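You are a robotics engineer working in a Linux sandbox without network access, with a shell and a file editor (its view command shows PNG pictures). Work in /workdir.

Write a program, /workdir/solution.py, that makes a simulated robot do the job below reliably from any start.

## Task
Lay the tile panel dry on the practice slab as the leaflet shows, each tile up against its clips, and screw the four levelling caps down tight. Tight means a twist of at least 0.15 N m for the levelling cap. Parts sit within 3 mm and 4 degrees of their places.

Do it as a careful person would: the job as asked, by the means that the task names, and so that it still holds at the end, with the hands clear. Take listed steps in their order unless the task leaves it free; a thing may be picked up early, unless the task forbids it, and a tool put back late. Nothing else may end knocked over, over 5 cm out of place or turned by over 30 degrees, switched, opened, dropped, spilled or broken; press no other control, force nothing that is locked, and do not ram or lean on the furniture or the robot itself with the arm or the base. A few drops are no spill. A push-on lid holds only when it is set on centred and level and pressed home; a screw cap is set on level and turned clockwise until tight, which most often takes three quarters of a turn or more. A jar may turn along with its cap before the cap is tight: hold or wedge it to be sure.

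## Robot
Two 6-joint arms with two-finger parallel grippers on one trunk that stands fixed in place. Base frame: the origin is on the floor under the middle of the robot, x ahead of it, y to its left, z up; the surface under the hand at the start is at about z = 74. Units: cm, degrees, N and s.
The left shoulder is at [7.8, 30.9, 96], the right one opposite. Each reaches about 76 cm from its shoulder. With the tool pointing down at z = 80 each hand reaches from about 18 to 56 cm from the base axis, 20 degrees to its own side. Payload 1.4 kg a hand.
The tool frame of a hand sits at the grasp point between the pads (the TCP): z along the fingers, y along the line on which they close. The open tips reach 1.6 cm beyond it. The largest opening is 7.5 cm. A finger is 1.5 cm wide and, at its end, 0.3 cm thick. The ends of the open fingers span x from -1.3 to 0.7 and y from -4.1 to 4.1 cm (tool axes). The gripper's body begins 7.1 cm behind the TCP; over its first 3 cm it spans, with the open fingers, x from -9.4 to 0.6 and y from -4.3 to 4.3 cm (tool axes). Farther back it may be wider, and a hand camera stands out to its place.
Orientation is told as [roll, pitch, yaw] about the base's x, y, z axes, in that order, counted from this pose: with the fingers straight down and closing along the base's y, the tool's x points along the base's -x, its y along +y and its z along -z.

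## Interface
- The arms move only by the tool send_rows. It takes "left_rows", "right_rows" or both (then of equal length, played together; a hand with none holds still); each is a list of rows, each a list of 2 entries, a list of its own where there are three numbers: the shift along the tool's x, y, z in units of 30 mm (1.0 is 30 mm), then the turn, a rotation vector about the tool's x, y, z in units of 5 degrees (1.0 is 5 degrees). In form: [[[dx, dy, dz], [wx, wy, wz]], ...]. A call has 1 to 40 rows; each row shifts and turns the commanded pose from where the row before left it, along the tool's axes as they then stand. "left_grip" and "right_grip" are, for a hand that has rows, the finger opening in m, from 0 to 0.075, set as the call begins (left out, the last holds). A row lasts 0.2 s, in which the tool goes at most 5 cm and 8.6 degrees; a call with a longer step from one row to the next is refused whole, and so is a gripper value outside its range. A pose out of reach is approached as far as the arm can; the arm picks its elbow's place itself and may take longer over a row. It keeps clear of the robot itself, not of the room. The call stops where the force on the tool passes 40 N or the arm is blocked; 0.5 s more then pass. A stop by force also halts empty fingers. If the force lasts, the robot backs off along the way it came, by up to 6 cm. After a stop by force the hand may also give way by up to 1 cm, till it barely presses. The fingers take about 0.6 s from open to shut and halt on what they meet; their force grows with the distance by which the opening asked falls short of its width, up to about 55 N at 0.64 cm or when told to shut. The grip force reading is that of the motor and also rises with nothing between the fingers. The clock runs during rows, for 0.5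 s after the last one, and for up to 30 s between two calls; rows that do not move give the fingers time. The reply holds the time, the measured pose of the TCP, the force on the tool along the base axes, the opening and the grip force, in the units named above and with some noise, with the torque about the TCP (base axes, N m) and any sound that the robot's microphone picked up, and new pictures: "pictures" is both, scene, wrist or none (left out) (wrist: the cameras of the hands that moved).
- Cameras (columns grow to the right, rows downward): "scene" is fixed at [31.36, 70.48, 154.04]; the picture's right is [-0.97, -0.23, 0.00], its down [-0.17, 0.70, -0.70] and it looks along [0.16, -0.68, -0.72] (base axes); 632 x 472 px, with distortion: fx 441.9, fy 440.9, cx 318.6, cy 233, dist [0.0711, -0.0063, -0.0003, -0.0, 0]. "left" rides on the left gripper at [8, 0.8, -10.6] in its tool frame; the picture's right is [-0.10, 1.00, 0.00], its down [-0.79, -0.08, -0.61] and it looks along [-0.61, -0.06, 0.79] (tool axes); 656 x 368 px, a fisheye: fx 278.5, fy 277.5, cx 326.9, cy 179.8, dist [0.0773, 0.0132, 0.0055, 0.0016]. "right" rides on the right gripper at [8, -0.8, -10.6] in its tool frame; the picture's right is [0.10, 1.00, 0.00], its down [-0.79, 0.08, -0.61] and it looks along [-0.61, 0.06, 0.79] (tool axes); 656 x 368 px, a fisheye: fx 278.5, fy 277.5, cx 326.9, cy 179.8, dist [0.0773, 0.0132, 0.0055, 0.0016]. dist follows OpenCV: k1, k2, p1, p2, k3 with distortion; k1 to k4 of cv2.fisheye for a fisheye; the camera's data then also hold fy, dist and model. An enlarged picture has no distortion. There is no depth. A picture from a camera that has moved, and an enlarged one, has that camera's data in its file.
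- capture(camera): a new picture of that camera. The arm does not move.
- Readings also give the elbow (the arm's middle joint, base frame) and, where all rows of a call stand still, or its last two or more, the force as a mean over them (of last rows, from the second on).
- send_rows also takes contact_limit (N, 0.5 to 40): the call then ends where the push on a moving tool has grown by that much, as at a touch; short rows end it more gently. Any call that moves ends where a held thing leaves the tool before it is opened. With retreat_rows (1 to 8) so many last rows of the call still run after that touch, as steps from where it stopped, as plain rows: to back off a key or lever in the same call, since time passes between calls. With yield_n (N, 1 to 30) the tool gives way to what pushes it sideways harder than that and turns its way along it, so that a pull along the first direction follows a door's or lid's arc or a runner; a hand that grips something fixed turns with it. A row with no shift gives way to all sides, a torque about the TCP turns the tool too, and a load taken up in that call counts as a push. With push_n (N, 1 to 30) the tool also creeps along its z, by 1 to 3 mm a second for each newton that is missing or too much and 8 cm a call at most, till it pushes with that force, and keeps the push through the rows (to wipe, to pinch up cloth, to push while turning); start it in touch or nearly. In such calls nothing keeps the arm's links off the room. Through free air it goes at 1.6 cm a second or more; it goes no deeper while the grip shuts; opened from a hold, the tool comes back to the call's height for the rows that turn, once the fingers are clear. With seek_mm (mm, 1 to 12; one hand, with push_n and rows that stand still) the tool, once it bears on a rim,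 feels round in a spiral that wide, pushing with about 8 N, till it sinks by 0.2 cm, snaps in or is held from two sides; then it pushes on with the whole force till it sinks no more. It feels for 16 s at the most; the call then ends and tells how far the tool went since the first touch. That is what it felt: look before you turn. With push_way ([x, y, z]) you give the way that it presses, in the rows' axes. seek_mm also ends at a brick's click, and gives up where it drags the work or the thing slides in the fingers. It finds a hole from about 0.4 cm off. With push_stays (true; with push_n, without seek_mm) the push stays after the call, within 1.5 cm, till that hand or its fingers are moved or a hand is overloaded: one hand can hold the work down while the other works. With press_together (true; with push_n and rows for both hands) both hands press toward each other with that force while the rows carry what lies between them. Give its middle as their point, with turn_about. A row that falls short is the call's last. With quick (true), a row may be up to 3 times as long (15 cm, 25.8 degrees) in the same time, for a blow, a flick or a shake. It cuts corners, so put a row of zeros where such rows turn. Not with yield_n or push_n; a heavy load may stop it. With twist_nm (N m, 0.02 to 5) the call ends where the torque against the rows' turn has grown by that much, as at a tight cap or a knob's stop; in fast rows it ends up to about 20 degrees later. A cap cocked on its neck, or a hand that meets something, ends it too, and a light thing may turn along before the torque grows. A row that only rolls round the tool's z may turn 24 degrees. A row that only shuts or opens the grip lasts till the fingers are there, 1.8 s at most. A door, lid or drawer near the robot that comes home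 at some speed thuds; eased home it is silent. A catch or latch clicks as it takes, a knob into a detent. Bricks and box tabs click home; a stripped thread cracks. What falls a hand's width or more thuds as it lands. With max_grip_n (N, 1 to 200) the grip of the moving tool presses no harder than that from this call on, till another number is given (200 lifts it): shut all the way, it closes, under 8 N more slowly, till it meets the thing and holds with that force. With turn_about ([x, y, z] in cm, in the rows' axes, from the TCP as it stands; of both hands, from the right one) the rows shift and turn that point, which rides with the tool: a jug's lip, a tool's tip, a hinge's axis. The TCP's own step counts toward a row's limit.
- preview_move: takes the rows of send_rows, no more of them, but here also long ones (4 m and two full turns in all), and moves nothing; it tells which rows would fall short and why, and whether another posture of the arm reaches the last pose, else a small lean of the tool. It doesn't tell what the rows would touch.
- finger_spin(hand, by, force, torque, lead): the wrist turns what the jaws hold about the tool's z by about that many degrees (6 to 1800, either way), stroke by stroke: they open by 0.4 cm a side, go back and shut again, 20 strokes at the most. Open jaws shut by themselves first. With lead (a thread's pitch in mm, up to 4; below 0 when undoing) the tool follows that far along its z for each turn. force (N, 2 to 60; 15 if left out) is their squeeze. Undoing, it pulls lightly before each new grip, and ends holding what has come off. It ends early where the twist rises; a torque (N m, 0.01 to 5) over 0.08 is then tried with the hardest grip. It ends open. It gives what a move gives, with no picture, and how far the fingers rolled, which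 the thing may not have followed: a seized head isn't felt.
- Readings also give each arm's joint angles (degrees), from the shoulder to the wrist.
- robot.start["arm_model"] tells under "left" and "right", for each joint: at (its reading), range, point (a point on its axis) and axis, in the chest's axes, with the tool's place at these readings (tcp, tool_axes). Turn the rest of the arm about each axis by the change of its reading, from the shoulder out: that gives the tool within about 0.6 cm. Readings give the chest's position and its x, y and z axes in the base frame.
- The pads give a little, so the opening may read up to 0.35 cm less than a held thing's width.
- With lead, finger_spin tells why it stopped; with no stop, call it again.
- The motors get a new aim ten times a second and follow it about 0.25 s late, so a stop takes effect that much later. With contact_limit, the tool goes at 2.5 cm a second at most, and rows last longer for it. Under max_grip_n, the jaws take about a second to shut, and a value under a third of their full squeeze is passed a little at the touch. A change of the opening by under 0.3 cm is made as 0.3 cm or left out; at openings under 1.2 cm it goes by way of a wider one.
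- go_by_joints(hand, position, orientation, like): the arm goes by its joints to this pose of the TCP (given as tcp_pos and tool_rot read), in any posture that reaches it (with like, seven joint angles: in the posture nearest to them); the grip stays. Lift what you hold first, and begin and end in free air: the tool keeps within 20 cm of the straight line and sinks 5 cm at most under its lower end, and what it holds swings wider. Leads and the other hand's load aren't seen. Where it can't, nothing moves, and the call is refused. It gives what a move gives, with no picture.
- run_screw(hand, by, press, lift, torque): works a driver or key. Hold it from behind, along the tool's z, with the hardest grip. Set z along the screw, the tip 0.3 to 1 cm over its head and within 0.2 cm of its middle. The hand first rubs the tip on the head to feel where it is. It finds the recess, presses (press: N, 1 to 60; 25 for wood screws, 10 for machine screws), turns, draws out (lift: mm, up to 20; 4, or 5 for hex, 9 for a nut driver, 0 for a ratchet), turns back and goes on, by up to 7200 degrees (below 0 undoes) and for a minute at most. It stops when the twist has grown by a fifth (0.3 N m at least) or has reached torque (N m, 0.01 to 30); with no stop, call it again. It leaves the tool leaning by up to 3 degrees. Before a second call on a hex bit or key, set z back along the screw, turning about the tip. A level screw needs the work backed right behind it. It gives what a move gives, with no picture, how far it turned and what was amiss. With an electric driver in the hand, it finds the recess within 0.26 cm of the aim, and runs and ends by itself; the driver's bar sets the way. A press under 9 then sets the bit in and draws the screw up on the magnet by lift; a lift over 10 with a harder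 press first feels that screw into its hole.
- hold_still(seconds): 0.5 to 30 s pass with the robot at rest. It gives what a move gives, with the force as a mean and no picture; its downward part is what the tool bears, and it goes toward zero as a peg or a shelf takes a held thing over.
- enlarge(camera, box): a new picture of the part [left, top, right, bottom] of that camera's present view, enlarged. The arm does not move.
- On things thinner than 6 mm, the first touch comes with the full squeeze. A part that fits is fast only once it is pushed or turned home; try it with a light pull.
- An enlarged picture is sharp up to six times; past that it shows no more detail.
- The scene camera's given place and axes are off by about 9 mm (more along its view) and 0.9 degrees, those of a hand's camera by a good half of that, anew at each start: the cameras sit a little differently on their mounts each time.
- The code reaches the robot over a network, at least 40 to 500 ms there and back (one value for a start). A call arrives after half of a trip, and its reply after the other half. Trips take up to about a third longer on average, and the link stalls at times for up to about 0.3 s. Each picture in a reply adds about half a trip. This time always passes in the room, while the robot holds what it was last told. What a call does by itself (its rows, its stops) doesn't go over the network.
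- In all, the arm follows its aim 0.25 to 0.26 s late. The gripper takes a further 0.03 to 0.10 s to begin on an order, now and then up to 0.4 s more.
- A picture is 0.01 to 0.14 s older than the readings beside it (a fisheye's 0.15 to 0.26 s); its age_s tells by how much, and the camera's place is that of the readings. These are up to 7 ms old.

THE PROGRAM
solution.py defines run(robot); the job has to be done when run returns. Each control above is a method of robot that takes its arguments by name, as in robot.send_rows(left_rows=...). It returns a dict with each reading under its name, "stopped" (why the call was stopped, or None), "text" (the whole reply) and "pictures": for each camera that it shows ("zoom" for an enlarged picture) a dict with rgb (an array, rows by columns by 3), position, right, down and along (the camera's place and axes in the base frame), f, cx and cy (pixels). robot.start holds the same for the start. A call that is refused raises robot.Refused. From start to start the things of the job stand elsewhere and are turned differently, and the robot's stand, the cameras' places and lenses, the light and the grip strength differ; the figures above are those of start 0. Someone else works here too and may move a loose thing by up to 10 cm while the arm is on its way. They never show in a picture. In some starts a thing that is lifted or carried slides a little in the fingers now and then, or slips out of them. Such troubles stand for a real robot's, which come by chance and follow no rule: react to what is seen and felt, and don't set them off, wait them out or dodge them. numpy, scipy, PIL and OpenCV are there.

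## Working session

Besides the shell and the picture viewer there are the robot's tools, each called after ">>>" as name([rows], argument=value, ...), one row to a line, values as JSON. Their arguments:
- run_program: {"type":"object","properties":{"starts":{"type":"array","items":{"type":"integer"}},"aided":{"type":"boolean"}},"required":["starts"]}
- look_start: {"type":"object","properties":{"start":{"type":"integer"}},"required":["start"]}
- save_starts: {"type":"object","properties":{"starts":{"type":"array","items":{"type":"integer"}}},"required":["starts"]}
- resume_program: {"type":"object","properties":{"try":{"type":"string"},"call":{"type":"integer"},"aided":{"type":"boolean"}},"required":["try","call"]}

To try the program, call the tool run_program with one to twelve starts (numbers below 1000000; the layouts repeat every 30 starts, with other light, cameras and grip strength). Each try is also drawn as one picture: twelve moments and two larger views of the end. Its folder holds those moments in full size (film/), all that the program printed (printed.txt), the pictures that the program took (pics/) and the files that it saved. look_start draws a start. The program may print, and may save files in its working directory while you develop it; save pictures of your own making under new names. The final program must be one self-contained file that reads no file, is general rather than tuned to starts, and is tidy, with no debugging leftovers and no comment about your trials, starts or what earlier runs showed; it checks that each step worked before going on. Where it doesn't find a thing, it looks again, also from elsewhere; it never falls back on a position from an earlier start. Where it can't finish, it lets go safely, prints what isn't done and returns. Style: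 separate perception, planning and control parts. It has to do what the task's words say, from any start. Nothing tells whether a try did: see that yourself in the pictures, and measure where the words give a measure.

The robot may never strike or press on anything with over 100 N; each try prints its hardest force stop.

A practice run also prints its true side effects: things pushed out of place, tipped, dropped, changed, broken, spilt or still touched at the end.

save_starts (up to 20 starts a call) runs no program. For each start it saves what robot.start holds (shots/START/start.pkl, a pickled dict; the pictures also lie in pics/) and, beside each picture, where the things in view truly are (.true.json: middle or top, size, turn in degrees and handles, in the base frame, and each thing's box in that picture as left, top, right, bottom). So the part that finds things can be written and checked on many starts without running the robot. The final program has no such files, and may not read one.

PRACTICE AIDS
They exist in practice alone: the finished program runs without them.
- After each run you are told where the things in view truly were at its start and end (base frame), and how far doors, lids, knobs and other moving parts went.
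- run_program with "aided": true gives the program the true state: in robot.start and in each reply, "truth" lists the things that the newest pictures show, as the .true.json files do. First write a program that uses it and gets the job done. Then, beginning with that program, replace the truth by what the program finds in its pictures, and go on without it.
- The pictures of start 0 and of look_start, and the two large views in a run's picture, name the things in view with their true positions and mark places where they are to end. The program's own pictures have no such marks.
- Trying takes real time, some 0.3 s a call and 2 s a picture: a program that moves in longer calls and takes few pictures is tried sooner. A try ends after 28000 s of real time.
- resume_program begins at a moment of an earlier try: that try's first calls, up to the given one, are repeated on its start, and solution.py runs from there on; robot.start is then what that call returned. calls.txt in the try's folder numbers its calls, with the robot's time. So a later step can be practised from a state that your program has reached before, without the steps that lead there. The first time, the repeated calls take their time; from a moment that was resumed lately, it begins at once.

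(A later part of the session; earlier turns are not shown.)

```bash
cd /workdir/dev; ls; wc -l src/*; cat src/62_grips.py
```

```text
an1.py
an2.py
an3.py
an4.py
an5.py
an6.py
an7.py
ba.py
base0.py
cal.pkl
cal2.pkl
cal3.pkl
ds.py
ds2.py
dump.py
e_a.py
ed.py
eng0.py
exp
fing.pkl
kin0.py
lib.py
lib2.py
lin.pkl
mk.sh
mkcal.py
mock.py
montage.py
p1.py
p2.py
p3.py
p4.py
rec.py
src
src_017
src_bak_1227a
src_bak_1227b
t1.py
t10.py
t11.py
t12.py
t13.py
t14.py
t15.py
t16.py
t17.py
t18.py
t19.py
t2.py
t20.py
t21.py
t22.py
t23.py
t3.py
t30.py
t31.py
t32.py
t33.py
t34.py
t35.py
t4.py
t40.py
t41.py
t42.py
t43.py
t44.py
t45.py
t46.py
t47.py
t48.py
t49.py
t5.py
t50.py
t51.py
t52.py
t53.py
t54.py
t55.py
t56.py
t57.py
t58.py
t59.py
t6.py
t60.py
t61.py
t62.py
t7.py
t8.py
t9.py
t_cal.py
t_cal2.py
t_kin.py
t_slab.py
tp.py
tr.py
tri.py
truth.py
tx.py
view
vw.py
    13 src/00_head.py
   204 src/10_geometry.py
   149 src/20_things.py
   280 src/30_vision.py
   145 src/40_arm_model.py
   138 src/50_search.py
   312 src/55_scene.py
   125 src/60_room.py
   218 src/62_grips.py
   207 src/64_routes.py
    92 src/66_pushes.py
   275 src/70_arm.py
   133 src/80_skills.py
   277 src/82_hands.py
   231 src/90_job.py
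  2799 total


# =============================================================================
# Planning: how parts can be held, and where they go
# =============================================================================

@functools.cache
def symmetries(kind):
    """The turns that leave a part looking the same."""
    turns = [flat_pose((0, 0, 0), yaw) for yaw in range(0, 360, 15 if kind is CAP else 180)]
    if kind is TRIM:
        turns += [turned_about(p, X_AXIS * 180, kind.shape.centre) for p in turns]
    return np.array(turns)


@dataclass(eq=False)
class Grip:
    """The tool's pose in a part's frame, and the part's width between the pads."""
    tool: np.ndarray
    width: float
    cost: float = 0.0

    def opening(self, gap):
        """An opening that leaves a gap on either side; the jaws make no narrow opening exactly."""
        return min(max(self.width + 2 * gap, 1.3), WIDEST_OPENING)


def pinch(yaw, tilt, point, width, cost=0.0, tips=None):
    """A grip with the middle of the pads at a point or, if given, with the fingertips at that height."""
    rotation = tool_rotation(yaw, tilt)
    tool = pose(point - rotation[:, 2] * 0.8, rotation)
    if tips is not None:
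        tool[2, 3] += tips - apply(tool, [(-0.6, 0, FINGER_TIP), (0.6, 0, FINGER_TIP)])[:, 2].min()
    return Grip(tool, width, cost + min(max(abs(tilt - 10) - 12, 0) / 25, 1.3) ** 2)


@functools.cache
def grips(kind):
    tilts = (-15, 0, 10, 20, 30, 38, 46)
    if kind.sort == "tile":
        return [pinch(90, tilt, (0, along, 0), 5.0, (along / 4) ** 2, 0.2) for tilt in tilts for along in (-3, -1.5, 0, 1.5, 3)]
    if kind is TRIM:
        pairs = list(itertools.product(tilts, range(-6, 7, 2)))
        upright = [pinch(0, tilt, (along, 0, 0), 1.0, (along / 4.5) ** 2, 0.6) for tilt, along in pairs]
        lying = [pinch(0, tilt, (along, 0, 0), 1.3, (along / 4.5) ** 2, -0.3) for tilt, along in pairs]
        return upright + [Grip(pose(kind.shape.centre, turn(X_AXIS * 90)) @ grip.tool, grip.width, grip.cost) for grip in lying]
    tilts += (58, 72, 90, 110, 122, 128, 134, 140, 160, 180, -30, -40, -50, -70, -90, -110, -130, -155)
    if kind is CLIP:
        options = [pinch(yaw, tilt, (0, 0, height), width, cost + abs(height - 2.2))
                   for yaw, width, cost in ((90, 0.29, 0.0), (0, 1.46, 0.3)) for tilt in tilts for height in (2.2, 2.6)]
        options += [pinch(yaw, tilt, (0, 0, 0.1), width, 1.5) for yaw, width in ((90, 3.0), (0, 3.6))
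                    for tilt in tilts if abs(tilt) > 60]
    else:
        options = [pinch(0, tilt, (0, 0, height), width, cost) for tilt in tilts
                   for height, width, cost in ((2.4, 2.6, 0.0), (2.9, 2.6, 0.6), (0.3, 3.76, 1.5))]
    return [grip for grip in options
            if kind.shape.distance(apply(grip.tool, finger_points(grip.width, grip.width))).min() > 0.04]


@functools.cache
def approaches(kind, grip):
    """The tool's poses in the part's frame from which a grip comes about, and their costs.
    A trim may be taken with the hand rolled over, for reach: it squares up between the pads."""
    tools, costs = [grip.tool], [0.0]
    for roll in (12, -12, 22, -22, 32, -32) if kind is TRIM else ():
        down = -UP if grip.width < 1.1 else Y_AXIS
        rolled = turned_about(grip.tool, X_AXIS * roll, kind.shape.centre)
        deepest = (apply(rolled, finger_points(grip.width, grip.opening(0.65))) @ down).max()
        tools.append(shifted(rolled, down * ((kind.shape.corners @ down).max() - 0.15 - deepest)))
        costs.append(0.6 + abs(roll) / 12)
    return np.array(tools), np.array(costs)


@dataclass
class Stage:
    """A part's pose on its way, the point on which it bears there, and the way it is pushed against its guides."""
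    pose: np.ndarray
    point: np.ndarray
    push: np.ndarray


@dataclass(eq=False)
class Way:
    """How a part comes to rest: from that height down to its first stage, then on through the others.
    A way that binds the part can't be gone back."""
    stages: list
    height: float
    rest: np.ndarray
    cost: float = 0.0
    binds: bool = False

    @property
    def poses(self):
        return np.array([shifted(self.stages[0].pose, UP * self.height)] + [stage.pose for stage in self.stages])


def straight_down(end, rest):
    return Way([Stage(end, end[:3, 3], np.zeros(3))], 2.0, rest)


def edge_first(rest, half, toward, steps, height, cost=0.0):
    """A way on which a part leans toward a corner of its place, touches down a little short of it
    and slides up to the guides there. Each step has the leans toward x and toward y, and by how
    much the part is short in x and in y."""
    toward, stages = np.array([*toward, 0.0]), []
    corner, guided = toward * (*half, 0.0), np.array([*steps[0][1], 0.0]) > 0
    for leans, short in steps:
        leans, short = np.array([*leans, 0.0]), np.array([*short, 0.0])
        leaning = turned_about(rest, np.cross(UP, toward * leans), rest[:3, 3] + corner)
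        stages.append(Stage(shifted(leaning, -toward * short), rest[:3, 3] + corner * (leans > 0) - toward * short,
                            toward * (guided & (short == 0))))
    return Way(stages, height, rest, cost)


@dataclass(eq=False)
class Place:
    """Where a part belongs, and the ways of bringing it there. outward points to where a tile that
    has to be pushed up to its clips comes from. It is faulty if its part seems amiss and can't be put right."""
    name: str
    kind: Kind
    pose: np.ndarray
    ways: list
    outward: np.ndarray = None
    part: Part = None
    tries: int = 0
    rejections: int = 0
    tight: bool = False
    faulty: bool = False

    def error(self, part):
        """The twist from this place to a part."""
        turns = [turn_vector(rotation @ self.pose[:3, :3].T) for rotation in (part.pose @ symmetries(self.kind))[:, :3, :3]]
        return np.r_[part.centre - apply(self.pose, self.kind.shape.centre), min(turns, key=norm)]

    def levelled(self, part):
        """The pose that a part has if it lies level, as it does in this place."""
        return moved(self.pose, self.error(part) * (1, 1, self.kind is CAP, 0, 0, 1))

    def excess(self, part):
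        """By how much a part's errors pass their limits. A cap may stand anywhere on its thread.
        Where a part can't be got to sit better, the task's own limits will do."""
        error, limits = self.error(part), SEATING_LIMITS[self.kind.sort]
        if self.kind is CAP:
            error[2] -= np.clip(error[2], 0, THREAD_LENGTH)
        return np.abs(error) - (limits if self.rejections < 3 else np.maximum(limits, TASK_LIMITS))

    def admits(self, part):
        return bool((self.excess(part) < 0).all())

    def is_plain(self, part):
        """Whether a part has been measured well enough to tell if it sits in this place."""
        excess, sigmas = self.excess(part), np.sqrt(np.diag(part.spread))
        return (excess > 2 * sigmas).any() or (excess < -sigmas).all()

    def gap(self, part):
        """How far a tile that lies flat in line with its clips has to be pushed to be up against them."""
        error = self.error(part)
        if self.outward is None or np.any(np.abs(error) > (2.0, 0.45, 0.3, 2.0, 3.0, 10.0)):
            return 0.0
        return error[:3] @ self.outward + 4.5 * math.radians(abs(error[5]))

    def borders(self, other):
        return other is not self and norm(other.pose[:2, 3] - self.pose[:2, 3]) < 8


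CORNERS = list(itertools.product((1, -1), repeat=2))
SEATING_LIMITS = {"trim": (0.22, 0.22, 0.2, 8.0, 0.9, 1.5), "clip": (0.17, 0.17, 0.2, 2.4, 2.4, 3.5),
                  "tile": (0.27, 0.28, 0.23, 1.7, 2.6, 3.0), "cap": (0.45, 0.45, 0.4, 10.0, 10.0, 180.0)}
TASK_LIMITS = (0.3, 0.3, 0.3, 4.0, 4.0, 4.0)
FINGER_ROOM, LARGEST_GAP = 0.7, 0.15


def trim_place(x, y):
    """A trim comes in from the outer side of its groove, where no tile can be in its way."""
    rest = flat_pose((x, y, -GROOVE_DEPTH))
    steps = [((1.3, 15), (0.35, 0.28)), ((1.3, 15), (0, 0.28)), ((0, 15), (0, 0.28)), ((0, 14), (0, 0)), ((0, 3), (0, 0))]
    ways = [edge_first(rest, (7.85, 0.5), corner, steps, 2.0) for corner in CORNERS if corner[1] * y < 0]
    return Place(f"the edge trim at y = {y:.0f}", TRIM, rest, ways)


def clip_place(x, y):
    rest = flat_pose((x, y, -POCKET_DEPTH))
    ways = [edge_first(rest, (1.5, 1.8), corner, [(leans, (0.36, 0.36)), (leans, (0, 0))], 2.0, (max(leans) - 6) / 15)
            for corner in CORNERS for leans in ((6, 6), (13, 6), (6, 13))]
    return Place(f"the clip at x = {x:.0f}, y = {y:.0f}", CLIP, rest, ways)


def tile_place(kind, row, column):
    """Tiles of the middle row go down between the clips' straps. The others are set down a little
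    farther out, where a finger has room, and are then pushed up to their clips.
    A tile whose inner edge is raised has no guide to slide against."""
    rest = flat_pose((row * ROW_PITCH, column * TILE_PITCH, 0.0))
    start, ends = shifted(rest, X_AXIS * row * FINGER_ROOM), [-column] if column else (1, -1)
    rolls = [(1, 0)] + [(side, roll) for side in (1, -1) for roll in ((7, 14, 20) if row else (6,))]
    ways = []
    for end, (side, roll) in itertools.product(ends, rolls):
        steps = [((roll, 7), (0, 0.33)), ((roll, 7), (0, 0)), ((roll, 0.5), (0, 0))]
        if side == row and roll:
            steps = [((roll, 0), (0, 0.04))] * 2
        ways.append(edge_first(start, (2.5, 5.0), (side, end), steps, 2.2 if row else 3.6, roll / 12 + 0.3 * (len(steps) < 3)))
    name = f"the {kind.name} in the {('near', 'middle', 'far')[row + 1]} row at y = {rest[1, 3]:.0f}"
    return Place(name, kind, shifted(rest, -X_AXIS * row * 0.05), ways, X_AXIS * row if row else None)


def cap_place(x, y):
    """A cap is set on its thread and given a first turn."""
    rest = flat_pose((x, y, TILE_THICKNESS))
    top = rest[:3, 3] + UP * THREAD_LENGTH
    stages = [Stage(flat_pose(top, yaw), top, np.zeros(3)) for yaw in (0, -50)]
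    return Place(f"the cap at x = {x:.0f}, y = {y:.0f}", CAP, rest, [Way(stages, 1.5, stages[-1].pose, binds=True)])


def leaflet_steps():
    """The places of each step, in the leaflet's order."""
    rows = (0, (WHITE, BLACK, WHITE)), (1, (GREEN, WHITE, GREEN)), (-1, (GREEN, WHITE, GREEN))
    return [[trim_place(*groove) for groove in GROOVES], [clip_place(*pocket) for pocket in POCKETS],
            *([tile_place(kind, row, column) for kind, column in zip(kinds, (1, 0, -1))] for row, kinds in rows),
            [cap_place(*pocket) for pocket in POCKETS]]
```

```bash
cd /workdir/dev; cat src/00_head.py src/20_things.py src/90_job.py
```

```text
"""Lays a dry tile panel on the practice slab and screws its levelling caps tight."""

import contextlib
import functools
import itertools
import math
from dataclasses import dataclass

import cv2
import numpy as np
from scipy import linalg, ndimage
from scipy.spatial import ConvexHull
from scipy.spatial.transform import Rotation


# =============================================================================
# The things of the job. The work frame lies on the middle of the slab's top, with x across the
# slab away from the robot and y along it. A part's frame lies in the middle of its underside.
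# =============================================================================

SLAB_HALF = (11.54, 17.555)
TABLE_Z, BOARD_Z = -2.2, -1.0
SLAB_Z_IN_BASE, BACK_OF_BENCH = 76.2, 15.5
ROW_PITCH, TILE_PITCH = 5.36, 10.36
POCKET_HALF, POCKET_DEPTH = (1.553, 1.849), 0.2
GROOVE_HALF, GROOVE_DEPTH, GROOVE_Y = (7.925, 0.534), 0.3, 15.996
POCKETS = [(i * ROW_PITCH / 2, j * TILE_PITCH / 2) for i in (1, -1) for j in (1, -1)]
GROOVES = [(0.0, GROOVE_Y), (0.0, -GROOVE_Y)]
TILE_THICKNESS, STRAP_TOP, CAP_HEIGHT = 1.0, 3.12, 3.4
THREAD_LENGTH, THREAD_PITCH = 1.25, 0.3


def over_slab(points, margin=0.0):
    return (np.abs(points[..., :2]) < np.add(SLAB_HALF, margin)).all(axis=-1)


def rim(centre, half, around_hollow):
    """The four lines round an oblong on the slab's top, each with the direction off that top."""
    corners = np.array(oblong(*half, 0.0, centre))
    sides = zip(corners, np.roll(corners, -1, axis=0))
    return [(a, b, unit(np.cross(UP, b - a)) * (1 if around_hollow else -1)) for a, b in sides]


def slab_shape():
    lines = rim((0.0, 0.0), SLAB_HALF, False)
    lines += [line for centre in POCKETS for line in rim(centre, POCKET_HALF, True)]
    lines += [line for centre in GROOVES for line in rim(centre, GROOVE_HALF, True)]
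    return Shape([block(*SLAB_HALF, TABLE_Z, 0.0)], 0.5, lines)


def clip_shape():
    strap = Solid(oblong(0.145, 0.73, 0.19) + oblong(0.145, 0.73, 2.86) + oblong(0.04, 0.52, STRAP_TOP))
    rib = Solid(oblong(1.31, 0.14, 0.19) + oblong(1.31, 0.14, 0.62) + oblong(1.31, 0.02, 0.8))
    return Shape([block(1.5, 1.8, 0.0, 0.17), strap, rib], 0.3)


def loop(corners, facing, outward, solid):
    """Marks round a face; the faces next to it look outward, or inward round a hole."""
    corners = np.array(corners)
    return [(a, b, facing, unit(unit(np.cross(b - a, UP)) * outward + facing * (outward < 0)), solid)
            for a, b in zip(corners, np.roll(corners, -1, axis=0))]


def cap_shape():
    flange = Solid(ring(1.88, 0.0) + ring(1.88, 0.49) + ring(1.31, 1.08))
    body = Solid(ring(1.32, 1.08) + ring(1.32, CAP_HEIGHT))
    marks = (loop(ring(0.77, CAP_HEIGHT, 12), UP, -1, 1) + loop(ring(0.8, 0.35, 12), -UP, -1, 0)
             + loop(ring(1.88, 0.49), UP, 1, 0))
    return Shape([flange, body], 0.4, marks=marks)


def tile_shape():
    solid = Solid(oblong(2.37, 4.87, 0.0) + oblong(2.5, 5.0, 0.13) + oblong(2.5, 5.0, 0.92) + oblong(2.42, 4.92, 1.0))
    return Shape([solid], 0.5, marks=loop(oblong(2.47, 4.97, 0.97), UP, 1, 0))


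def trim_shape():
    solid = Solid(oblong(7.765, 0.415, 0.0) + oblong(7.85, 0.5, 0.085) + oblong(7.85, 0.5, 1.25) + oblong(7.85, 0.45, 1.3))
    return Shape([solid], 0.17, most_points=32)


@dataclass(eq=False)
class Kind:
    """A kind of thing. Its colours are blobs in the space of log(r/g), log(b/g) and the log of
    the brightness, all against the slab's grey: each is a middle and three widths.
    growth tells by how many pixels its outline usually looks too wide."""
    name: str
    sort: str
    shape: Shape
    colours: list
    growth: float = 0.0

    def glare(self):
        """The blobs on the way from its colour to white, where a face mirrors a light."""
        middle = np.array(self.colours[0][0])
        widths = (0.045, 0.06, 0.2) + np.abs(middle) * (0.08, 0.08, 0.0)
        return [(middle + share * ((0.0, 0.0, 0.2) - middle), widths) for share in (0.25, 0.5, 0.75, 1.0)]


TILE_SHAPE = tile_shape()
SLAB = Kind("slab", "slab", slab_shape(), [((0, 0, -0.1), (0.12, 0.12, 0.45))])
WHITE = Kind("white tile", "tile", TILE_SHAPE, [((0.0, 0.015, 0.13), (0.04, 0.07, 0.15)),
                                                ((0.07, -0.1, -0.35), (0.035, 0.05, 0.2))])
GREEN = Kind("green tile", "tile", TILE_SHAPE, [((-0.33, -0.12, -0.7), (0.08, 0.06, 0.35)),
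                                                ((-0.16, -0.05, -0.25), (0.04, 0.04, 0.15))], -0.8)
BLACK = Kind("black tile", "tile", TILE_SHAPE, [((0.01, 0.01, -0.85), (0.035, 0.05, 0.25))], -0.35)
TRIM = Kind("edge trim", "trim", trim_shape(),
            [((0.2, -0.6, -0.35), (0.04, 0.07, 0.3)), ((0.38, -0.9, -0.8), (0.06, 0.15, 0.3))])
CLIP = Kind("levelling clip", "clip", clip_shape(), [((0.24, -1.55, -0.55), (0.06, 0.3, 0.4)),
                                                    ((0.1, -0.95, -0.15), (0.05, 0.15, 0.25))])
CAP = Kind("levelling cap", "cap", cap_shape(), [((1.1, -0.17, -0.95), (0.17, 0.13, 0.4)),
                                                ((1.0, -0.1, -1.9), (0.17, 0.13, 0.3))])
STOCK = {CLIP: 4, CAP: 4, GREEN: 4, WHITE: 4, BLACK: 1, TRIM: 2}


@dataclass(eq=False)
class Part:
    kind: Kind
    pose: np.ndarray
    spread: np.ndarray = None
    credit: float = 0.0
    placed: bool = False

    @property
    def centre(self):
        return apply(self.pose, self.kind.shape.centre)

    def distance(self, points):
        return self.kind.shape.distance(apply(inverse(self.pose), points))


# A finger in the tool frame, with y counted outward from its pad. Its sections, from the tip on,
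# are z, least x, greatest x and thickness; its outline is the one that the hand's camera sees.
FINGER_TIP = 1.46
FINGER_SECTIONS = [(FINGER_TIP, -0.6, 0.6, 0.28), (-1.4, -3.1, 0.6, 0.76), (-4.0, -6.0, 0.6, 1.9),
                   (-4.7, -9.4, 0.6, 2.2), (-6.6, -9.4, 0.6, 2.5)]
FINGER_OUTLINE = [(-3.98, 0.148, -2.53), (-1.86, 0.004, -0.15), (-0.557, 0.0, 1.297), (-0.228, 0.003, 1.336),
                  (0.488, 0.006, 1.342), (0.598, 0.234, 1.339), (0.567, 0.311, 1.155), (0.581, 0.759, -1.403),
                  (0.603, 1.46, -3.12)]
WIDEST_OPENING = 7.5


@functools.lru_cache(maxsize=64)
def hand_shape(opening):
    """The gripper with its fingers that far open, in the tool frame."""
    def corners(side, z, least, greatest, thickness):
        return [(x, side * (opening / 2 + y), z) for x in (least, greatest) for y in (0, thickness)]

    fingers = [Solid(corners(side, *a) + corners(side, *b))
               for side in (1, -1) for a, b in zip(FINGER_SECTIONS, FINGER_SECTIONS[1:])]
    return Shape(fingers + [block(5.1, 4.3, -10.1, -6.1, (-4.4, 0.0))], 0.4)


def open_fingers(opening):
    lines = []
    for side in (1, -1):
        points = (np.array(FINGER_OUTLINE) + Y_AXIS * opening / 2) * (1, side, 1)
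        outward = [-side * Y_AXIS] * 4 + [UP] + [side * Y_AXIS] * 3
        lines += zip(points, points[1:], outward)
    shape = Shape([block(2.0, opening / 2, -3.0, 1.4)], 0.15, lines)
    return Kind("fingers", "hand", shape, [((0, 0, -1.5), (0.2, 0.2, 0.5))])


# =============================================================================
# The job
# =============================================================================

MOST_TRIES, MOST_ROUNDS = 16, 4
PUSH_OPENING, HIGHEST_TIGHT_CAP, FALL_RANGE = 6.8, 0.65, 13.0


class Job:
    """Works through the leaflet's steps, and goes back to whatever is found out of its place."""

    def __init__(self, robot):
        self.hands = Hands(robot)
        self.scene, self.steps = self.hands.scene, leaflet_steps()
        self.places = [place for step in self.steps for place in step]
        self.caps = sorted(self.steps[-1], key=lambda cap: cap.pose[0, 3])

    def attempt(self, action, *arguments, times=1):
        """Carries out an action; where the robot stops it, the hands are lifted clear before the next time."""
        for _ in range(times):
            try:
                return action(*arguments)
            except Stopped as stop:
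                print(f"#{REC.n} STOPPED in {action.__name__}:", stop)  # DEV
                self.hands.recover()
        return None

    def get_ready(self, arm):
        if not self.hands.find_slab(arm):
            return False
        self.hands.calibrate(arm)
        self.hands.survey(arm)
        return True

    def loose(self, kind):
        """The loose parts of a kind; if one of them lies on the slab, that one."""
        parts = [part for part in self.scene.parts if part.kind is kind and not part.placed]
        return [part for part in parts if over_slab(part.centre)] or parts

    def route_to(self, place):
        parts = [self.hands.held] if self.hands.held else self.loose(place.kind)
        return best_route(self.hands.arms, parts, self.scene, place) if parts else None

    def next_place(self):
        """The open place of the earliest step; of several, the one that is begun or else the hardest to serve."""
        for step in self.steps:
            places = [place for place in step if place.part is None]
            if places:
                begun = [place for place in places if place.tries]
                return begun[0] if begun else max(places, key=lambda place: getattr(self.route_to(place), "cost", 0))
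        return None

    def find_missing(self):
        """Looks for the parts that are not where they were, and checks what they may have fallen on."""
        while self.scene.missing and self.hands.held is None:
            part = self.scene.missing[-1]
            print(f"#{REC.n} looking for", part.kind.name, part.centre)  # DEV
            point = np.array([*part.centre[:2], 0.0])
            self.hands.search_round(point, part.kind)
            self.scene.missing.remove(part)
            self.review([place for place in self.places if norm(place.pose[:3, 3] - point) < FALL_RANGE])

    def carry(self, route, tries=3):
        """Takes a part along one leg of a route; with no tries at its place, aside.
        Gives the put, or None if that has not worked."""
        hands = self.hands
        if hands.held is None:
            pick = hands.approach(route)
            if pick is None:
                print(f"#{REC.n} {route.place.name}: no pick after the approach", route.part in self.scene.parts)  # DEV
                return None
            print(f"#{REC.n} {route.place.name}: {pick.arm.hand} {desc(pick.tool)} cost {route.cost:.1f} lean {lean_of(route.part.pose):.0f}")  # DEV
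            if not hands.take(route.part, pick):
                return None
            hands.measure_grip(pick.arm)
        return hands.set_down(route, hands.busy[0], tries)

    def push_home(self, place, part, sits):
        """Pushes a tile up to its clips if there is a gap. Gives whether it was pushed.
        Tight caps are loosened for that only if the tile does not sit."""
        gap, clamps = place.gap(part), [cap for cap in self.caps if cap.tight and cap.borders(place)]
        if gap < LARGEST_GAP or (sits and clamps):
            return False
        for cap in clamps:
            self.loosen(cap)
        point = place.pose[:3, 3] + place.outward * (2.5 + gap) - Y_AXIS * np.sign(place.pose[1, 3])
        push = plan_push(self.hands.arms, Terrain(self.scene.parts), point, -place.outward, PUSH_OPENING, (0.3, 0.95))
        print(f"  #{REC.n} push {gap:.2f}", push and (push.arm.hand, desc(push.tool), round(push.cost, 1)))  # DEV
        if push is not None:
            self.hands.push(push, gap)
            part.pose = place.pose
        return push is not None

    def confirm(self, place, part, from_here=False):
        """Checks that a part sits in its place, and pushes it there if that is all it lacks."""
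        sits = self.hands.inspect(place, part, from_here)
        for _ in range(2):
            if sits is None or not self.push_home(place, part, sits):
                break
            sits = self.hands.inspect(place, part, True)
        place.part, part.placed = part if sits else None, bool(sits)
        place.rejections += not sits
        if not sits: print(f"#{REC.n} NOT SEATED", place.name, sits)  # DEV
        if sits is None:
            self.scene.lose(part)

    def is_clamped(self, place, part):
        """Whether a part lies about at its place, where it is screwed on or has a cap over it."""
        error = place.error(part)
        if place.kind is CAP:
            return norm(error[:2]) < 1 and error[2] < THREAD_LENGTH - 0.35
        return norm(error[:2]) < 2 and any(cap.part and cap.borders(place) for cap in self.caps)

    def clearing_route(self, part):
        """A route for a loose part that keeps the fingers from another one, if there is such a part."""
        skin = apply(part.pose, part.kind.shape.skin[0])
        for other, place in itertools.product(self.scene.others(part), self.places):
            if not other.placed and place.part is None and place.kind is other.kind and other.distance(skin).min() < 1.5:
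                route = best_route(self.hands.arms, [other], self.scene, place)
                if not self.is_clamped(place, other) and route.pick() is not None:
                    return route
        return None

    def get_at(self, place, part):
        """Deals with a part that can't be taken: clears the way to it, or else looks at it again."""
        print(f"#{REC.n} no pick for", place.name, part.centre, lean_of(part.pose))  # DEV
        if not self.is_clamped(place, part) and (route := self.clearing_route(part)) is not None:
            self.carry(route, 0)
        elif norm(place.error(part)[:3]) > 2:
            self.scene.lose(part)
        elif place.rejections < 4:
            self.confirm(place, part)
        else:
            place.part, place.faulty, part.placed = part, True, True

    def serve(self, place):
        """One try at a place."""
        route = self.route_to(place)
        if route is None:
            print(f"#{REC.n} no part for", place.name)  # DEV
            if not self.hands.search_round(place.pose[:3, 3], place.kind):
                place.tries += MOST_TRIES // 3
            return
        part, free_hand = route.part, self.hands.held is None
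        if free_hand and place.admits(part):
            self.confirm(place, part)
        elif free_hand and (self.is_clamped(place, part) or route.pick() is None):
            self.get_at(place, part)
        elif (put := self.carry(route)) is not None and put.is_final:
            self.confirm(place, part, True)

    def is_hemmed_in(self, place):
        """A clip under a tile, and a tile between two others, can't move and hardly shows."""
        tiles = sum(other.part is not None and other.kind.sort == "tile" and other.borders(place) for other in self.places)
        return tiles >= {"clip": 1, "tile": 2}.get(place.kind.sort, math.inf)

    def review(self, places):
        """Checks that parts still sit in their places."""
        for place in sorted(places, key=lambda place: place.pose[1, 3] * -self.hands.busy[0].side):
            if place.part is not None and not place.faulty and not self.is_hemmed_in(place):
                print(f"#{REC.n} review", place.name)  # DEV
                self.attempt(self.confirm, place, place.part, times=3)

    def lay(self):
        """Fills the open places. Gives whether it has filled them all."""
        while True:
            self.attempt(self.find_missing, times=3)
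            place = self.next_place()
            if place is None or place.tries >= MOST_TRIES:
                return place is None
            REC.checkpoint(self)  # DEV
            place.tries += 1
            self.attempt(self.serve, place)
            if place.part is None and place.tries % 4 == 0 and self.hands.held is None:
                self.review([other for other in self.places if other.borders(place)])

    def stroke_for(self, cap):
        return plan_stroke(self.hands.arms, self.scene.parts, cap.pose[:3, 3])

    def loosen(self, cap):
        if (stroke := self.stroke_for(cap)) is not None:
            print(f"#{REC.n} loosen", cap.name)  # DEV
            cap.tight = False
            self.hands.unscrew(stroke, cap.part)

    def tighten(self, cap):
        """Screws a cap tight and checks that it is down on the tiles; one that has jammed higher up is freed."""
        if (stroke := self.stroke_for(cap)) is None:
            return
        print(f"#{REC.n} tighten {cap.name}: {stroke.arm.hand} {stroke.angle} {desc(stroke.tool)} cost {stroke.cost:.1f} h {stroke.height_of(cap.part):.2f}")  # DEV
        tight = self.attempt(self.hands.screw, stroke, cap.part)
        self.confirm(cap, cap.part, True)
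        if tight and cap.part is not None:
            cap.tight = True
            if stroke.height_of(cap.part) > HIGHEST_TIGHT_CAP:
                self.loosen(cap)

    def undone(self):
        return [place for place in self.places if place.part is None or (place.kind is CAP and not place.tight)]

    def work(self):
        """Setting the caps on may jolt the outer tiles and tightening may drag them, so each is followed by a review."""
        for _ in range(MOST_ROUNDS):
            if not self.undone() or not self.lay():
                break
            REC.checkpoint(self)  # DEV
            self.review([place for place in self.places if place.outward is not None])
            for cap in self.caps * 3:
                if not cap.tight and all(place.part for place in self.places):
                    REC.checkpoint(self)  # DEV
                    self.attempt(self.tighten, cap)
            REC.checkpoint(self)  # DEV
            self.review([place for place in self.places if place.kind is not CAP])

    def finish(self):
        if self.hands.held is not None:
            self.attempt(self.hands.let_go)
        for arm in list(self.hands.busy):
            self.attempt(self.hands.park, arm, times=3)
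        faults = [place.name + (" is not tight" if place.part else " is not in place") for place in self.undone()]
        faults += [place.name + " does not seem to sit well" for place in self.places if place.faulty]
        print("Not done: " + "; ".join(faults) + "." if faults else "The panel is laid and its caps are tight.")


def run(robot):
    job = Job(robot)
    if all(job.attempt(job.get_ready, arm, times=3) for arm in job.hands.arms):
        job.work()
    job.finish()
```

```bash
cd /workdir/dev; cat src/82_hands.py src/80_skills.py
```

```text
# =============================================================================
# Control: taking a part, setting it down, pushing it, turning a cap
# =============================================================================

GRIP_FORCE = {"tile": 45, "trim": 50, "clip": 30, "cap": 25}
WEIGHT = {"tile": 1.1, "trim": 0.4, "clip": 0.03, "cap": 0.1}
DOWN_FORCE, SLIDE_FORCE, PUSH_FORCE, SCREW_FORCE = 1.2, 0.8, 1.0, 1.0
SCREW_SQUEEZE, SNUG_TWIST, TIGHT_TWIST = 55, 0.08, 0.21
RUNNING_SPEED, TIGHTENING_SPEED, TIGHTENING_ANGLE = 1.9, 0.19, 24


class Hands(Lookout):
    """What the hands do with the parts. overruns counts how often the held part has missed its guides."""

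    overruns = 0

    def approach(self, route):
        """Brings a hand over a part and looks at it from there. Gives the pick, if the part is there beyond doubt."""
        part, pick = route.part, route.pick()
        for _ in range(3):
            if pick is None:
                break
            begun = pick
            self.travel(pick.arm, pick_hover(pick.tool), WIDEST_OPENING if pick.opening < 4 else pick.opening)
            self.scene.update(self.look(pick.arm, apply(part.pose, part.kind.shape.corners)))
            print(f"   #{REC.n} hover credit {part.credit:.2f}", part.centre, part in self.scene.parts)  # DEV
            if part not in self.scene.parts or part.credit < 0.58 - 0.04 * len(self.scene.letdowns_at(part)):
                self.scene.note_letdown(part, pick.arm.hand, pick.tool)
                self.scene.lose(part)
                break
            pick = route.renew(begun)
            if pick and pick.arm is begun.arm and np.all(np.abs(twist_between(begun.tool, pick.tool)) < (1.5, 1.5, 1.5, 10, 10, 10)):
                return pick
        return None

    @staticmethod
    def _close_in(arm, tool):
        """Repeats the end of a move while the arm has stuck short of it. Gives whether it has got there."""
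        for _ in range(2):
            if np.all(np.abs(twist_between(tool, arm.tool)[:3]) < (0.3, 0.3, 0.18)):
                break
            arm.glide([tool], 0.3)
        print("   at", _, twist_between(tool, arm.tool))  # DEV
        return norm(twist_between(tool, arm.tool)[:3]) < 0.7

    def holds(self, arm, grip):
        return 0.08 < arm.opening and -0.45 < arm.opening - grip.width < 0.6

    def take(self, part, pick):
        """Takes a part from its hover. Gives whether the hand holds it; till it does, the try counts as a letdown."""
        arm = pick.arm
        self.scene.note_letdown(part, arm.hand, pick.tool)
        arm.glide([backed_off(pick.tool, 3.2), backed_off(pick.tool, 1.0), pick.tool], (1.0, 0.9, 0.5), pick.opening)
        arrived = self._close_in(arm, pick.tool)
        if arrived:
            arm.grip(0.0, max_grip_n=GRIP_FORCE[part.kind.sort])
        print("   width", arm.opening, pick.grip.width)  # DEV
        if arrived and self.holds(arm, pick.grip):
            self.scene.letdowns.pop()
            self.held, self.grip = part, grip_made(part, pick, arm.tool, arm.opening)
            self.taken, self.overruns = self.grip, 0
            arm.load = WEIGHT[part.kind.sort], apply(inverse(self.grip.tool), part.kind.shape.centre)
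        else:
            arm.grip(pick.opening)
        arm.glide([backed_off(arm.tool, 3.0)], 0.8)
        return self.held is not None

    def measure_grip(self, arm):
        """Looks how the part sits in the hand. Gives by how far its corners differ from what was thought."""
        part, corners = self.held, self.held.kind.shape.corners
        look = self.look(arm, apply(arm.tool @ inverse(self.grip.tool), corners))
        if not self.holds(arm, self.grip):
            raise Stopped("the part has slipped out")
        thought = part.pose = look.tool @ inverse(self.grip.tool)
        found, slid = find_in_hand(part.kind, look.tool @ inverse(self.taken.tool), look, self.scene.others(part))
        if found is not None:
            part.pose, self.grip = found, Grip(inverse(found) @ look.tool, self.grip.width)
            self.taken = self.grip if slid else self.taken
        print(f"   #{REC.n} grip", found is not None, "SLID" * slid, twist_between(inverse(look.tool) @ thought, inverse(self.grip.tool)), look.anchored)  # DEV
        REC.note(tag="grip", kind=part.kind.name, pose=part.pose, guess=thought)  # DEV
        return np.linalg.norm(apply(part.pose, corners) - apply(thought, corners), axis=1).max()

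    def bring(self, route, arm, aside):
        """Carries the held part to over where it is to be set down. Gives the put, if there is one."""
        for _ in range(3):
            put = route.put(arm, self.grip, aside)
            if put is None:
                break
            self.travel(arm, put.poses[0] @ self.grip.tool)
            if self.measure_grip(arm) < 0.6:
                break
        return put

    def descend(self, arm, put):
        """Lowers the held part in stages till it touches down. Gives False if it comes to rest too high."""
        touch, height = put.poses[1], put.way.height
        corners = self.held.kind.shape.corners
        print("   hover", twist_between(put.poses[0], self.held.pose))  # DEV
        for level in np.linspace(height, -0.2, 2 + int(height / 1.3))[1:]:
            arm.glide([shifted(touch, UP * level) @ self.grip.tool], 0.4)
            rise = (apply(arm.tool @ inverse(self.grip.tool), corners) - apply(touch, corners))[:, 2].max() - max(level, 0)
            print(f"   level {level:.1f} rise {rise:.2f}", twist_between(shifted(touch, UP * max(level, 0)), arm.tool @ inverse(self.grip.tool)))  # DEV
            if rise > (1.0 if not put.is_final else 0.6 if level > 0 else 0.48):
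                return False
        return True

    def slide(self, arm, stage, goal):
        """Pushes the held part down and up against its guides. Gives False if it has run well past them;
        it may then sit higher in the hand than it seems, and is aimed lower the next time."""
        point = apply(inverse(goal @ self.grip.tool), stage.point)
        aim = shifted(goal, 0.12 * stage.push - (0.1 + 0.3 * min(self.overruns, 2)) * UP)
        force = SLIDE_FORCE * stage.push - DOWN_FORCE * UP
        for _ in range(4):
            arm.glide([aim @ self.grip.tool], 0.2 if stage.push.any() else 1.2, press=(force, point))
            short = (stage.point - apply(arm.tool, point)) * stage.push
            yaw = twist_between(goal @ self.grip.tool, arm.tool)[5]
            print("   slide", force, "miss", apply(arm.tool, point) - stage.point, twist_between(goal @ self.grip.tool, arm.tool)[3:])  # DEV
            if not stage.push.any() or short.min() < -0.5 or (short.max() < 0.08 and abs(yaw) < 0.9):
                break
            force = force + 0.7 * stage.push * (short > 0.08)
            aim = turned_about(aim, -UP * yaw * 0.8 * (abs(yaw) > 0.6), stage.point)
        return short.min() > -0.75

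    def seat(self, arm, put):
        """Takes the held part along its way. Gives whether it is to be let go where it has got to."""
        stages = zip(put.way.stages[1:], put.poses[2:])
        if not self.descend(arm, put):
            return False
        if put.way.binds:
            with contextlib.suppress(Stopped):
                for stage, goal in stages:
                    self.slide(arm, stage, goal)
            return True
        if not all(self.slide(arm, stage, goal) for stage, goal in stages):
            self.overruns += 1
            return False
        if not put.is_final:
            return True
        self.measure_grip(arm)
        print("   seen", twist_between(put.poses[-1], self.held.pose))  # DEV
        miss = twist_between(put.poses[-1], self.held.pose)[:3]
        return max(*np.abs(miss * put.way.stages[-1].push), miss[2]) < 0.42

    def set_down(self, route, arm, tries):
        """Carries the held part on and lets go of it; after that many tries at its place, on a spare spot.
        Gives the put, or None if the part is still held."""
        for aside in [False] * tries + [True] * 2:
            put = self.bring(route, arm, aside)
            if put is None:
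                continue
            print(f"  #{REC.n} put", put.is_final, desc(put.poses[-1] @ self.grip.tool), round(put.cost, 1), put.way.stages[-1].push)  # DEV
            if self.seat(arm, put):
                self.release(arm, put.way.rest)
                return put
            arm.relax()
            arm.glide([shifted(arm.tool, UP * put.way.height)], 0.5)
        return None

    def release(self, arm, rest):
        """Lets go of the held part, which should come to rest at that pose, and backs off."""
        part, grip = self.held, self.grip
        self.held = self.grip = arm.load = None
        part.pose, part.spread = rest, spread_of(0.15, 1.5)
        terrain = Terrain(self.scene.others(part))
        gap = min((RELEASE_GAP, 0.4, 0.7), key=lambda gap: terrain.crowding(arm.tool[None], grip.width, grip.opening(gap))[0] - gap)
        self._withdraw(arm, grip.opening(gap))

    @staticmethod
    def _withdraw(arm, opening):
        arm.relax()
        arm.grip(opening)
        arm.glide([backed_off(arm.tool, 1.5), backed_off(arm.tool, 5.0)], (0.5, 1.2))
        arm.grip(WIDEST_OPENING)

    def let_go(self):
        """Sets the held part down on whatever lies under it."""
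        arm, part = self.busy[0], self.held
        hanging = arm.tool @ inverse(self.grip.tool)
        drop = Terrain(self.scene.others(part)).gaps(hanging[None], part.kind.shape.skin[0], (0.0,))[0][0]
        with contextlib.suppress(Stopped):
            arm.glide([shifted(arm.tool, -UP * drop)], 0.5)
        self.release(arm, arm.tool @ inverse(self.grip.tool))

    def push(self, push, distance):
        """Pushes a part over that distance, up to its stop."""
        arm = push.arm
        start, end = (shifted(push.tool, push.direction * way) for way in (-PUSH_RUN_UP, distance + 0.1))
        self.travel(arm, shifted(start, UP * 2.5), push.opening)
        self.look(arm)
        arm.glide([start], 0.5)
        if self._close_in(arm, start):
            arm.glide([push.tool], 0.25)
            for strength in PUSH_FORCE * np.array([1.0, 1.8, 2.6]):
                arm.glide([end], 0.2, press=(push.direction * strength, UP * FINGER_TIP))
                print("   pushed", strength, twist_between(end, arm.tool))  # DEV
                if twist_between(arm.tool, end)[:3] @ push.direction < 0.2:
                    break
            arm.relax()
        back = shifted(arm.tool, -push.direction * 0.5)
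        arm.glide([back, shifted(back, UP * 4.5)], (0.4, 1.2))
        arm.grip(WIDEST_OPENING)

    def _reach_round(self, stroke, angle, height):
        """Brings the open jaws round a cap."""
        self.travel(stroke.arm, backed_off(stroke.at(angle, height), 3.0), stroke.opening)
        self.look(stroke.arm)
        stroke.arm.glide([stroke.at(angle, height)], 0.7)

    @staticmethod
    def _turn(stroke, start, end, height, speed, twist):
        """Grips a cap anew at one angle of a stroke and turns it to another, or till it withstands a twist (N m).
        The hand bears down, so that the cap does not pull its clip out of the pocket.
        Gives how far it has turned, and whether it has met that twist."""
        arm, press = stroke.arm, (-UP * SCREW_FORCE, stroke.grip_point)
        arm.glide(stroke.arc(stroke.angle_of(arm.tool), start, height), RUNNING_SPEED, stroke.opening, max_grip_n=SCREW_SQUEEZE)
        arm.cancel_drift(6)
        try:
            arm.glide(stroke.arc(start, end, height, THREAD_PITCH), speed, 0.0, press,
                      surge=2.0 * (speed > TIGHTENING_SPEED), max_grip_n=SCREW_SQUEEZE, twist_nm=twist)
        except Stopped as stop:
            print(f"   #{REC.n} h {height:.2f} twist {twist:.2f} met after {stroke.angle_of(arm.tool) - start:.1f}", str(stop)[:60])  # DEV
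            if "torque" not in str(stop):
                raise
            return stroke.angle_of(arm.tool) - start, True
        print(f"   #{REC.n} h {height:.2f} twist {twist:.2f} Mz {arm.moment[2]:.2f} w {arm.opening}", twist_between(stroke.at(end, height - THREAD_PITCH * (end - start) / 360), arm.tool))  # DEV
        if abs(end - stroke.angle_of(arm.tool)) > 1.5:
            arm.relax()
        return end - start, False

    def _tighten(self, stroke, height):
        """Turns a cap slowly till it withstands the full twist from the outset. Gives False if it still runs freely."""
        start, free_turns = (stroke.angle - TIGHTENING_ANGLE) / 2, 0
        for _ in range(6):
            turned, met = self._turn(stroke, start, start + TIGHTENING_ANGLE, height, TIGHTENING_SPEED, TIGHT_TWIST)
            free_turns += not met
            if (met and turned < 6) or free_turns == 2:
                break
        return met

    def screw(self, stroke, cap):
        """Runs a cap down till it is snug, and then tightens it. Gives whether it has got tight."""
        height, snug_twist, tight = stroke.height_of(cap), SNUG_TWIST, False
        self._reach_round(stroke, 0, height)
        for _ in range(math.ceil((height + 0.6) / THREAD_PITCH * 360 / stroke.angle) + 1):
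            speed = RUNNING_SPEED if height > 0.3 else RUNNING_SPEED / 2
            turned, snug = self._turn(stroke, 0, stroke.angle, height, speed, snug_twist)
            height -= THREAD_PITCH * turned / 360
            cap.pose = flat_pose(stroke.foot + UP * max(height, 0.0))
            if snug:
                snug_twist = min(1.3 * snug_twist, 0.15)
                if tight := self._tighten(stroke, height):
                    break
        self._withdraw(stroke.arm, stroke.opening)
        return tight

    def unscrew(self, stroke, cap):
        """Loosens a cap by one stroke."""
        height = stroke.height_of(cap)
        self._reach_round(stroke, stroke.angle, height)
        self._turn(stroke, stroke.angle, 0, height, RUNNING_SPEED, 4 * TIGHT_TWIST)
        self._withdraw(stroke.arm, stroke.opening)

    def recover(self):
        """After a stop: notes whether the held part has slipped out, and lifts the hands clear."""
        for arm in self.busy:
            with contextlib.suppress(Stopped):
                arm.relax()
            if self.held is not None and not self.holds(arm, self.grip):
                self.held.pose = arm.tool @ inverse(self.grip.tool)
                self.scene.lose(self.held)
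                self.held = self.grip = arm.load = None
            with contextlib.suppress(Stopped):
                if self.held is None:
                    arm.grip(arm.opening + 0.6)
                arm.glide([backed_off(arm.tool, 3.0)], 0.8)


# =============================================================================
# Control: looking about
# =============================================================================

PARKING = (28.0, 42.0, 96.0)
FIRST_VIEWS = [((36, 12, 97), -20, 10), ((34, 22, 104), -30, 25), ((36, 4, 102), 0, 20), ((40, 26, 98), -55, 10)]
SLAB_VIEWS = [(24, -30, 10, 0), (20, -85, 0, 12), (22, 45, 15, -10), (19, 0, 28, 0)]
BOARD_VIEWS = [(6, 26, 10), (6, 38, 10), (-13, 38, 0), (-13, 26, 0)]
CLOSE_VIEWS = [(-80, 0), (0, 0), (-45, 15), (40, 10)]


class Lookout:
    """Both arms, one at a time, and the scene that they keep in view. held is the part in the
    busy arm's hand and grip tells how it sits there; taken tells how it sat when it was taken, or last slid."""

    def __init__(self, robot):
        self.arms = [Arm(robot, hand) for hand in ("left", "right")]
        self.scene = Scene()
        self.busy = list(self.arms)
        self.held = self.grip = self.taken = None

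    def _move(self, arm, posture, opening=None):
        points = [finger_points(*sorted((round(arm.opening, 1), round(opening or arm.opening, 1)))), HAND_BODY]
        if self.held is not None:
            shape = self.held.kind.shape
            points.append(apply(inverse(self.grip.tool), np.r_[shape.corners, shape.points]))
        way = passage(arm.calibration, Terrain(self.scene.others(self.held)), arm.posture, posture, np.concatenate(points))
        arm.travel(way, [2.5] + [3.0 if self.held else 4.0] * (len(way) - 3) + [1.2, 1.2], opening)

    def park(self, arm):
        self._move(arm, arm.linkage.joints(pose(np.multiply(PARKING, (1, arm.side, 1)), tool_rotation(0))))
        self.busy.remove(arm)

    def use(self, arm):
        for other in [other for other in self.busy if other is not arm]:
            self.park(other)
        if arm not in self.busy:
            arm.take_aim()
        self.busy = [arm]

    def travel(self, arm, tool, opening=None):
        self.use(arm)
        if self.held is None:
            arm.cancel_drift(20)
        self._move(arm, arm.calibration.joints(tool), opening)

    def look(self, arm, closely=None):
        """Takes pictures, and corrects the arm's calibration if the slab shows in them."""
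        look = arm.look(closely)
        if self.held is not None:
            self.held.pose = look.tool @ inverse(self.grip.tool)
        before = look.tool  # DEV
        look.anchored = arm.eye.learn_from_slab(look, self.scene.parts)
        REC.note(tag="look", hand=arm.hand, eye=look.eye, tool=look.tool, pred=before, ok=look.anchored, fit=arm.eye.last and (arm.eye.last.agreement, arm.eye.last.seen), grey=arm.eye.grey, w=look.opening, nv=len(look.views), parts=[(p.kind.name, p.pose, p.placed) for p in self.scene.parts])  # DEV
        return look

    def view(self, arm, point, distance, yaw, tilt, roll=0.0, closely=None):
        """A look at a point, or None where the arm can't get one."""
        tool = viewpoint(arm.calibration, np.array(point, float), distance, yaw, tilt, roll)
        if tool is None:
            return None
        self.travel(arm, tool, WIDEST_OPENING)
        return self.look(arm, closely)

    def find_slab(self, arm):
        self.use(arm)
        for position, yaw, tilt in FIRST_VIEWS:
            if arm.eye.knows_slab:
                break
            tool = pose(np.multiply(position, (1, arm.side, 1)), tool_rotation(yaw * arm.side, tilt))
            self._move(arm, arm.linkage.joints(tool), WIDEST_OPENING)
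            arm.eye.find_slab(arm.picture(), arm.joints, arm.slack, arm.opening)
        return arm.eye.knows_slab

    def calibrate(self, arm):
        """Learns the arm's errors from looks at the slab and at its own fingers."""
        fingers_seen = 0
        for distance, yaw, tilt, roll in SLAB_VIEWS:
            look = self.view(arm, (0, 3 * arm.side, 0), distance, yaw * arm.side, tilt, roll * arm.side)
            if look is not None and fingers_seen < 2:
                arm.enlarge(look, apply(look.tool, [(0, 4.5, 1.5), (0, -4.5, -2)]))
                fingers_seen += arm.eye.learn_from_fingers(look)

    def survey(self, arm):
        for x, y, tilt in BOARD_VIEWS:
            look = self.view(arm, (x, y * arm.side, BOARD_Z), 30, 0, tilt)
            if look is not None:
                self.scene.update(look)

    def nearest_arm(self, point):
        """The arm whose shoulder is nearest to a point; the busy one is kept unless it is much farther."""
        return min(self.arms, key=lambda arm: norm(apply(arm.calibration.base, arm.linkage.shoulder) - point)
                   - 8 * (arm in self.busy))

    def search_round(self, point, kind):
        """Looks for what is lacking of a kind: first round a point, then all over the bench.
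        The longer that takes, the less sure a find has to be."""
        spots = [np.array((x, y, BOARD_Z)) for x in (-14, 0, 14) for y in range(-45, 46, 15)]
        spots.sort(key=lambda spot: norm(spot - point))
        for count, (spot, yaw) in enumerate([(point, 0), (point, 40), (point, -40)] + [(spot, 0) for spot in spots]):
            if kind not in self.scene.lacking(0.9 - 0.04 * count):
                break
            look = self.view(self.nearest_arm(spot), spot, 26, yaw, 10)
            if look is not None:
                self.scene.update(look, kind)
            print(f"   #{REC.n} search", [(p.centre.round(1).tolist(), round(p.credit, 2)) for p in self.scene.parts if p.kind is kind and not p.placed])  # DEV
        return kind not in self.scene.lacking()

    def inspect(self, place, part, from_here=False):
        """Looks at a part from one side after another till it is plain whether it sits in a place.
        Gives None if it does not show; one that sat there before is taken to do so unless it is plainly gone."""
        guess, level, looks, credits = part.pose, place.levelled(part), [], []
        for yaw, tilt in [(None, None)] * from_here + CLOSE_VIEWS:
            corners = apply(part.pose, part.kind.shape.corners)
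            arm = self.busy[0] if yaw is None else self.nearest_arm(part.centre)
            look = self.look(arm, corners) if yaw is None else self.view(
                arm, part.centre, 15 + part.kind.shape.radius / 2, yaw * arm.side, tilt, closely=corners)
            if look is None or not look.anchored:
                print(f"   #{REC.n} inspect", yaw, "no look" if look is None else "not anchored")  # DEV
                continue
            looks.append(look)
            credits = self.scene.refine(part, guess, level, looks)
            print(f"   #{REC.n} inspect", yaw, np.array(credits), place.error(part), "sd", np.sqrt(np.diag(part.spread)), place.admits(part), place.is_plain(part)); REC.note(tag="rest", kind=part.kind.name, pose=part.pose, place=place.pose)  # DEV
            harmless = place.admits(part) or place.gap(part) > LARGEST_GAP
            if sum(credits) > (1.0 if part.kind is TRIM else 0.75) and place.is_plain(part) and (harmless or len(credits) > 2):
                break
        if credits:
            part.credit = max(credits)
            return place.admits(part)
        gone = 2 * sum(self.scene.is_gone(part, look) for look in looks) > len(looks)
        return True if part.placed and not gone else None
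```

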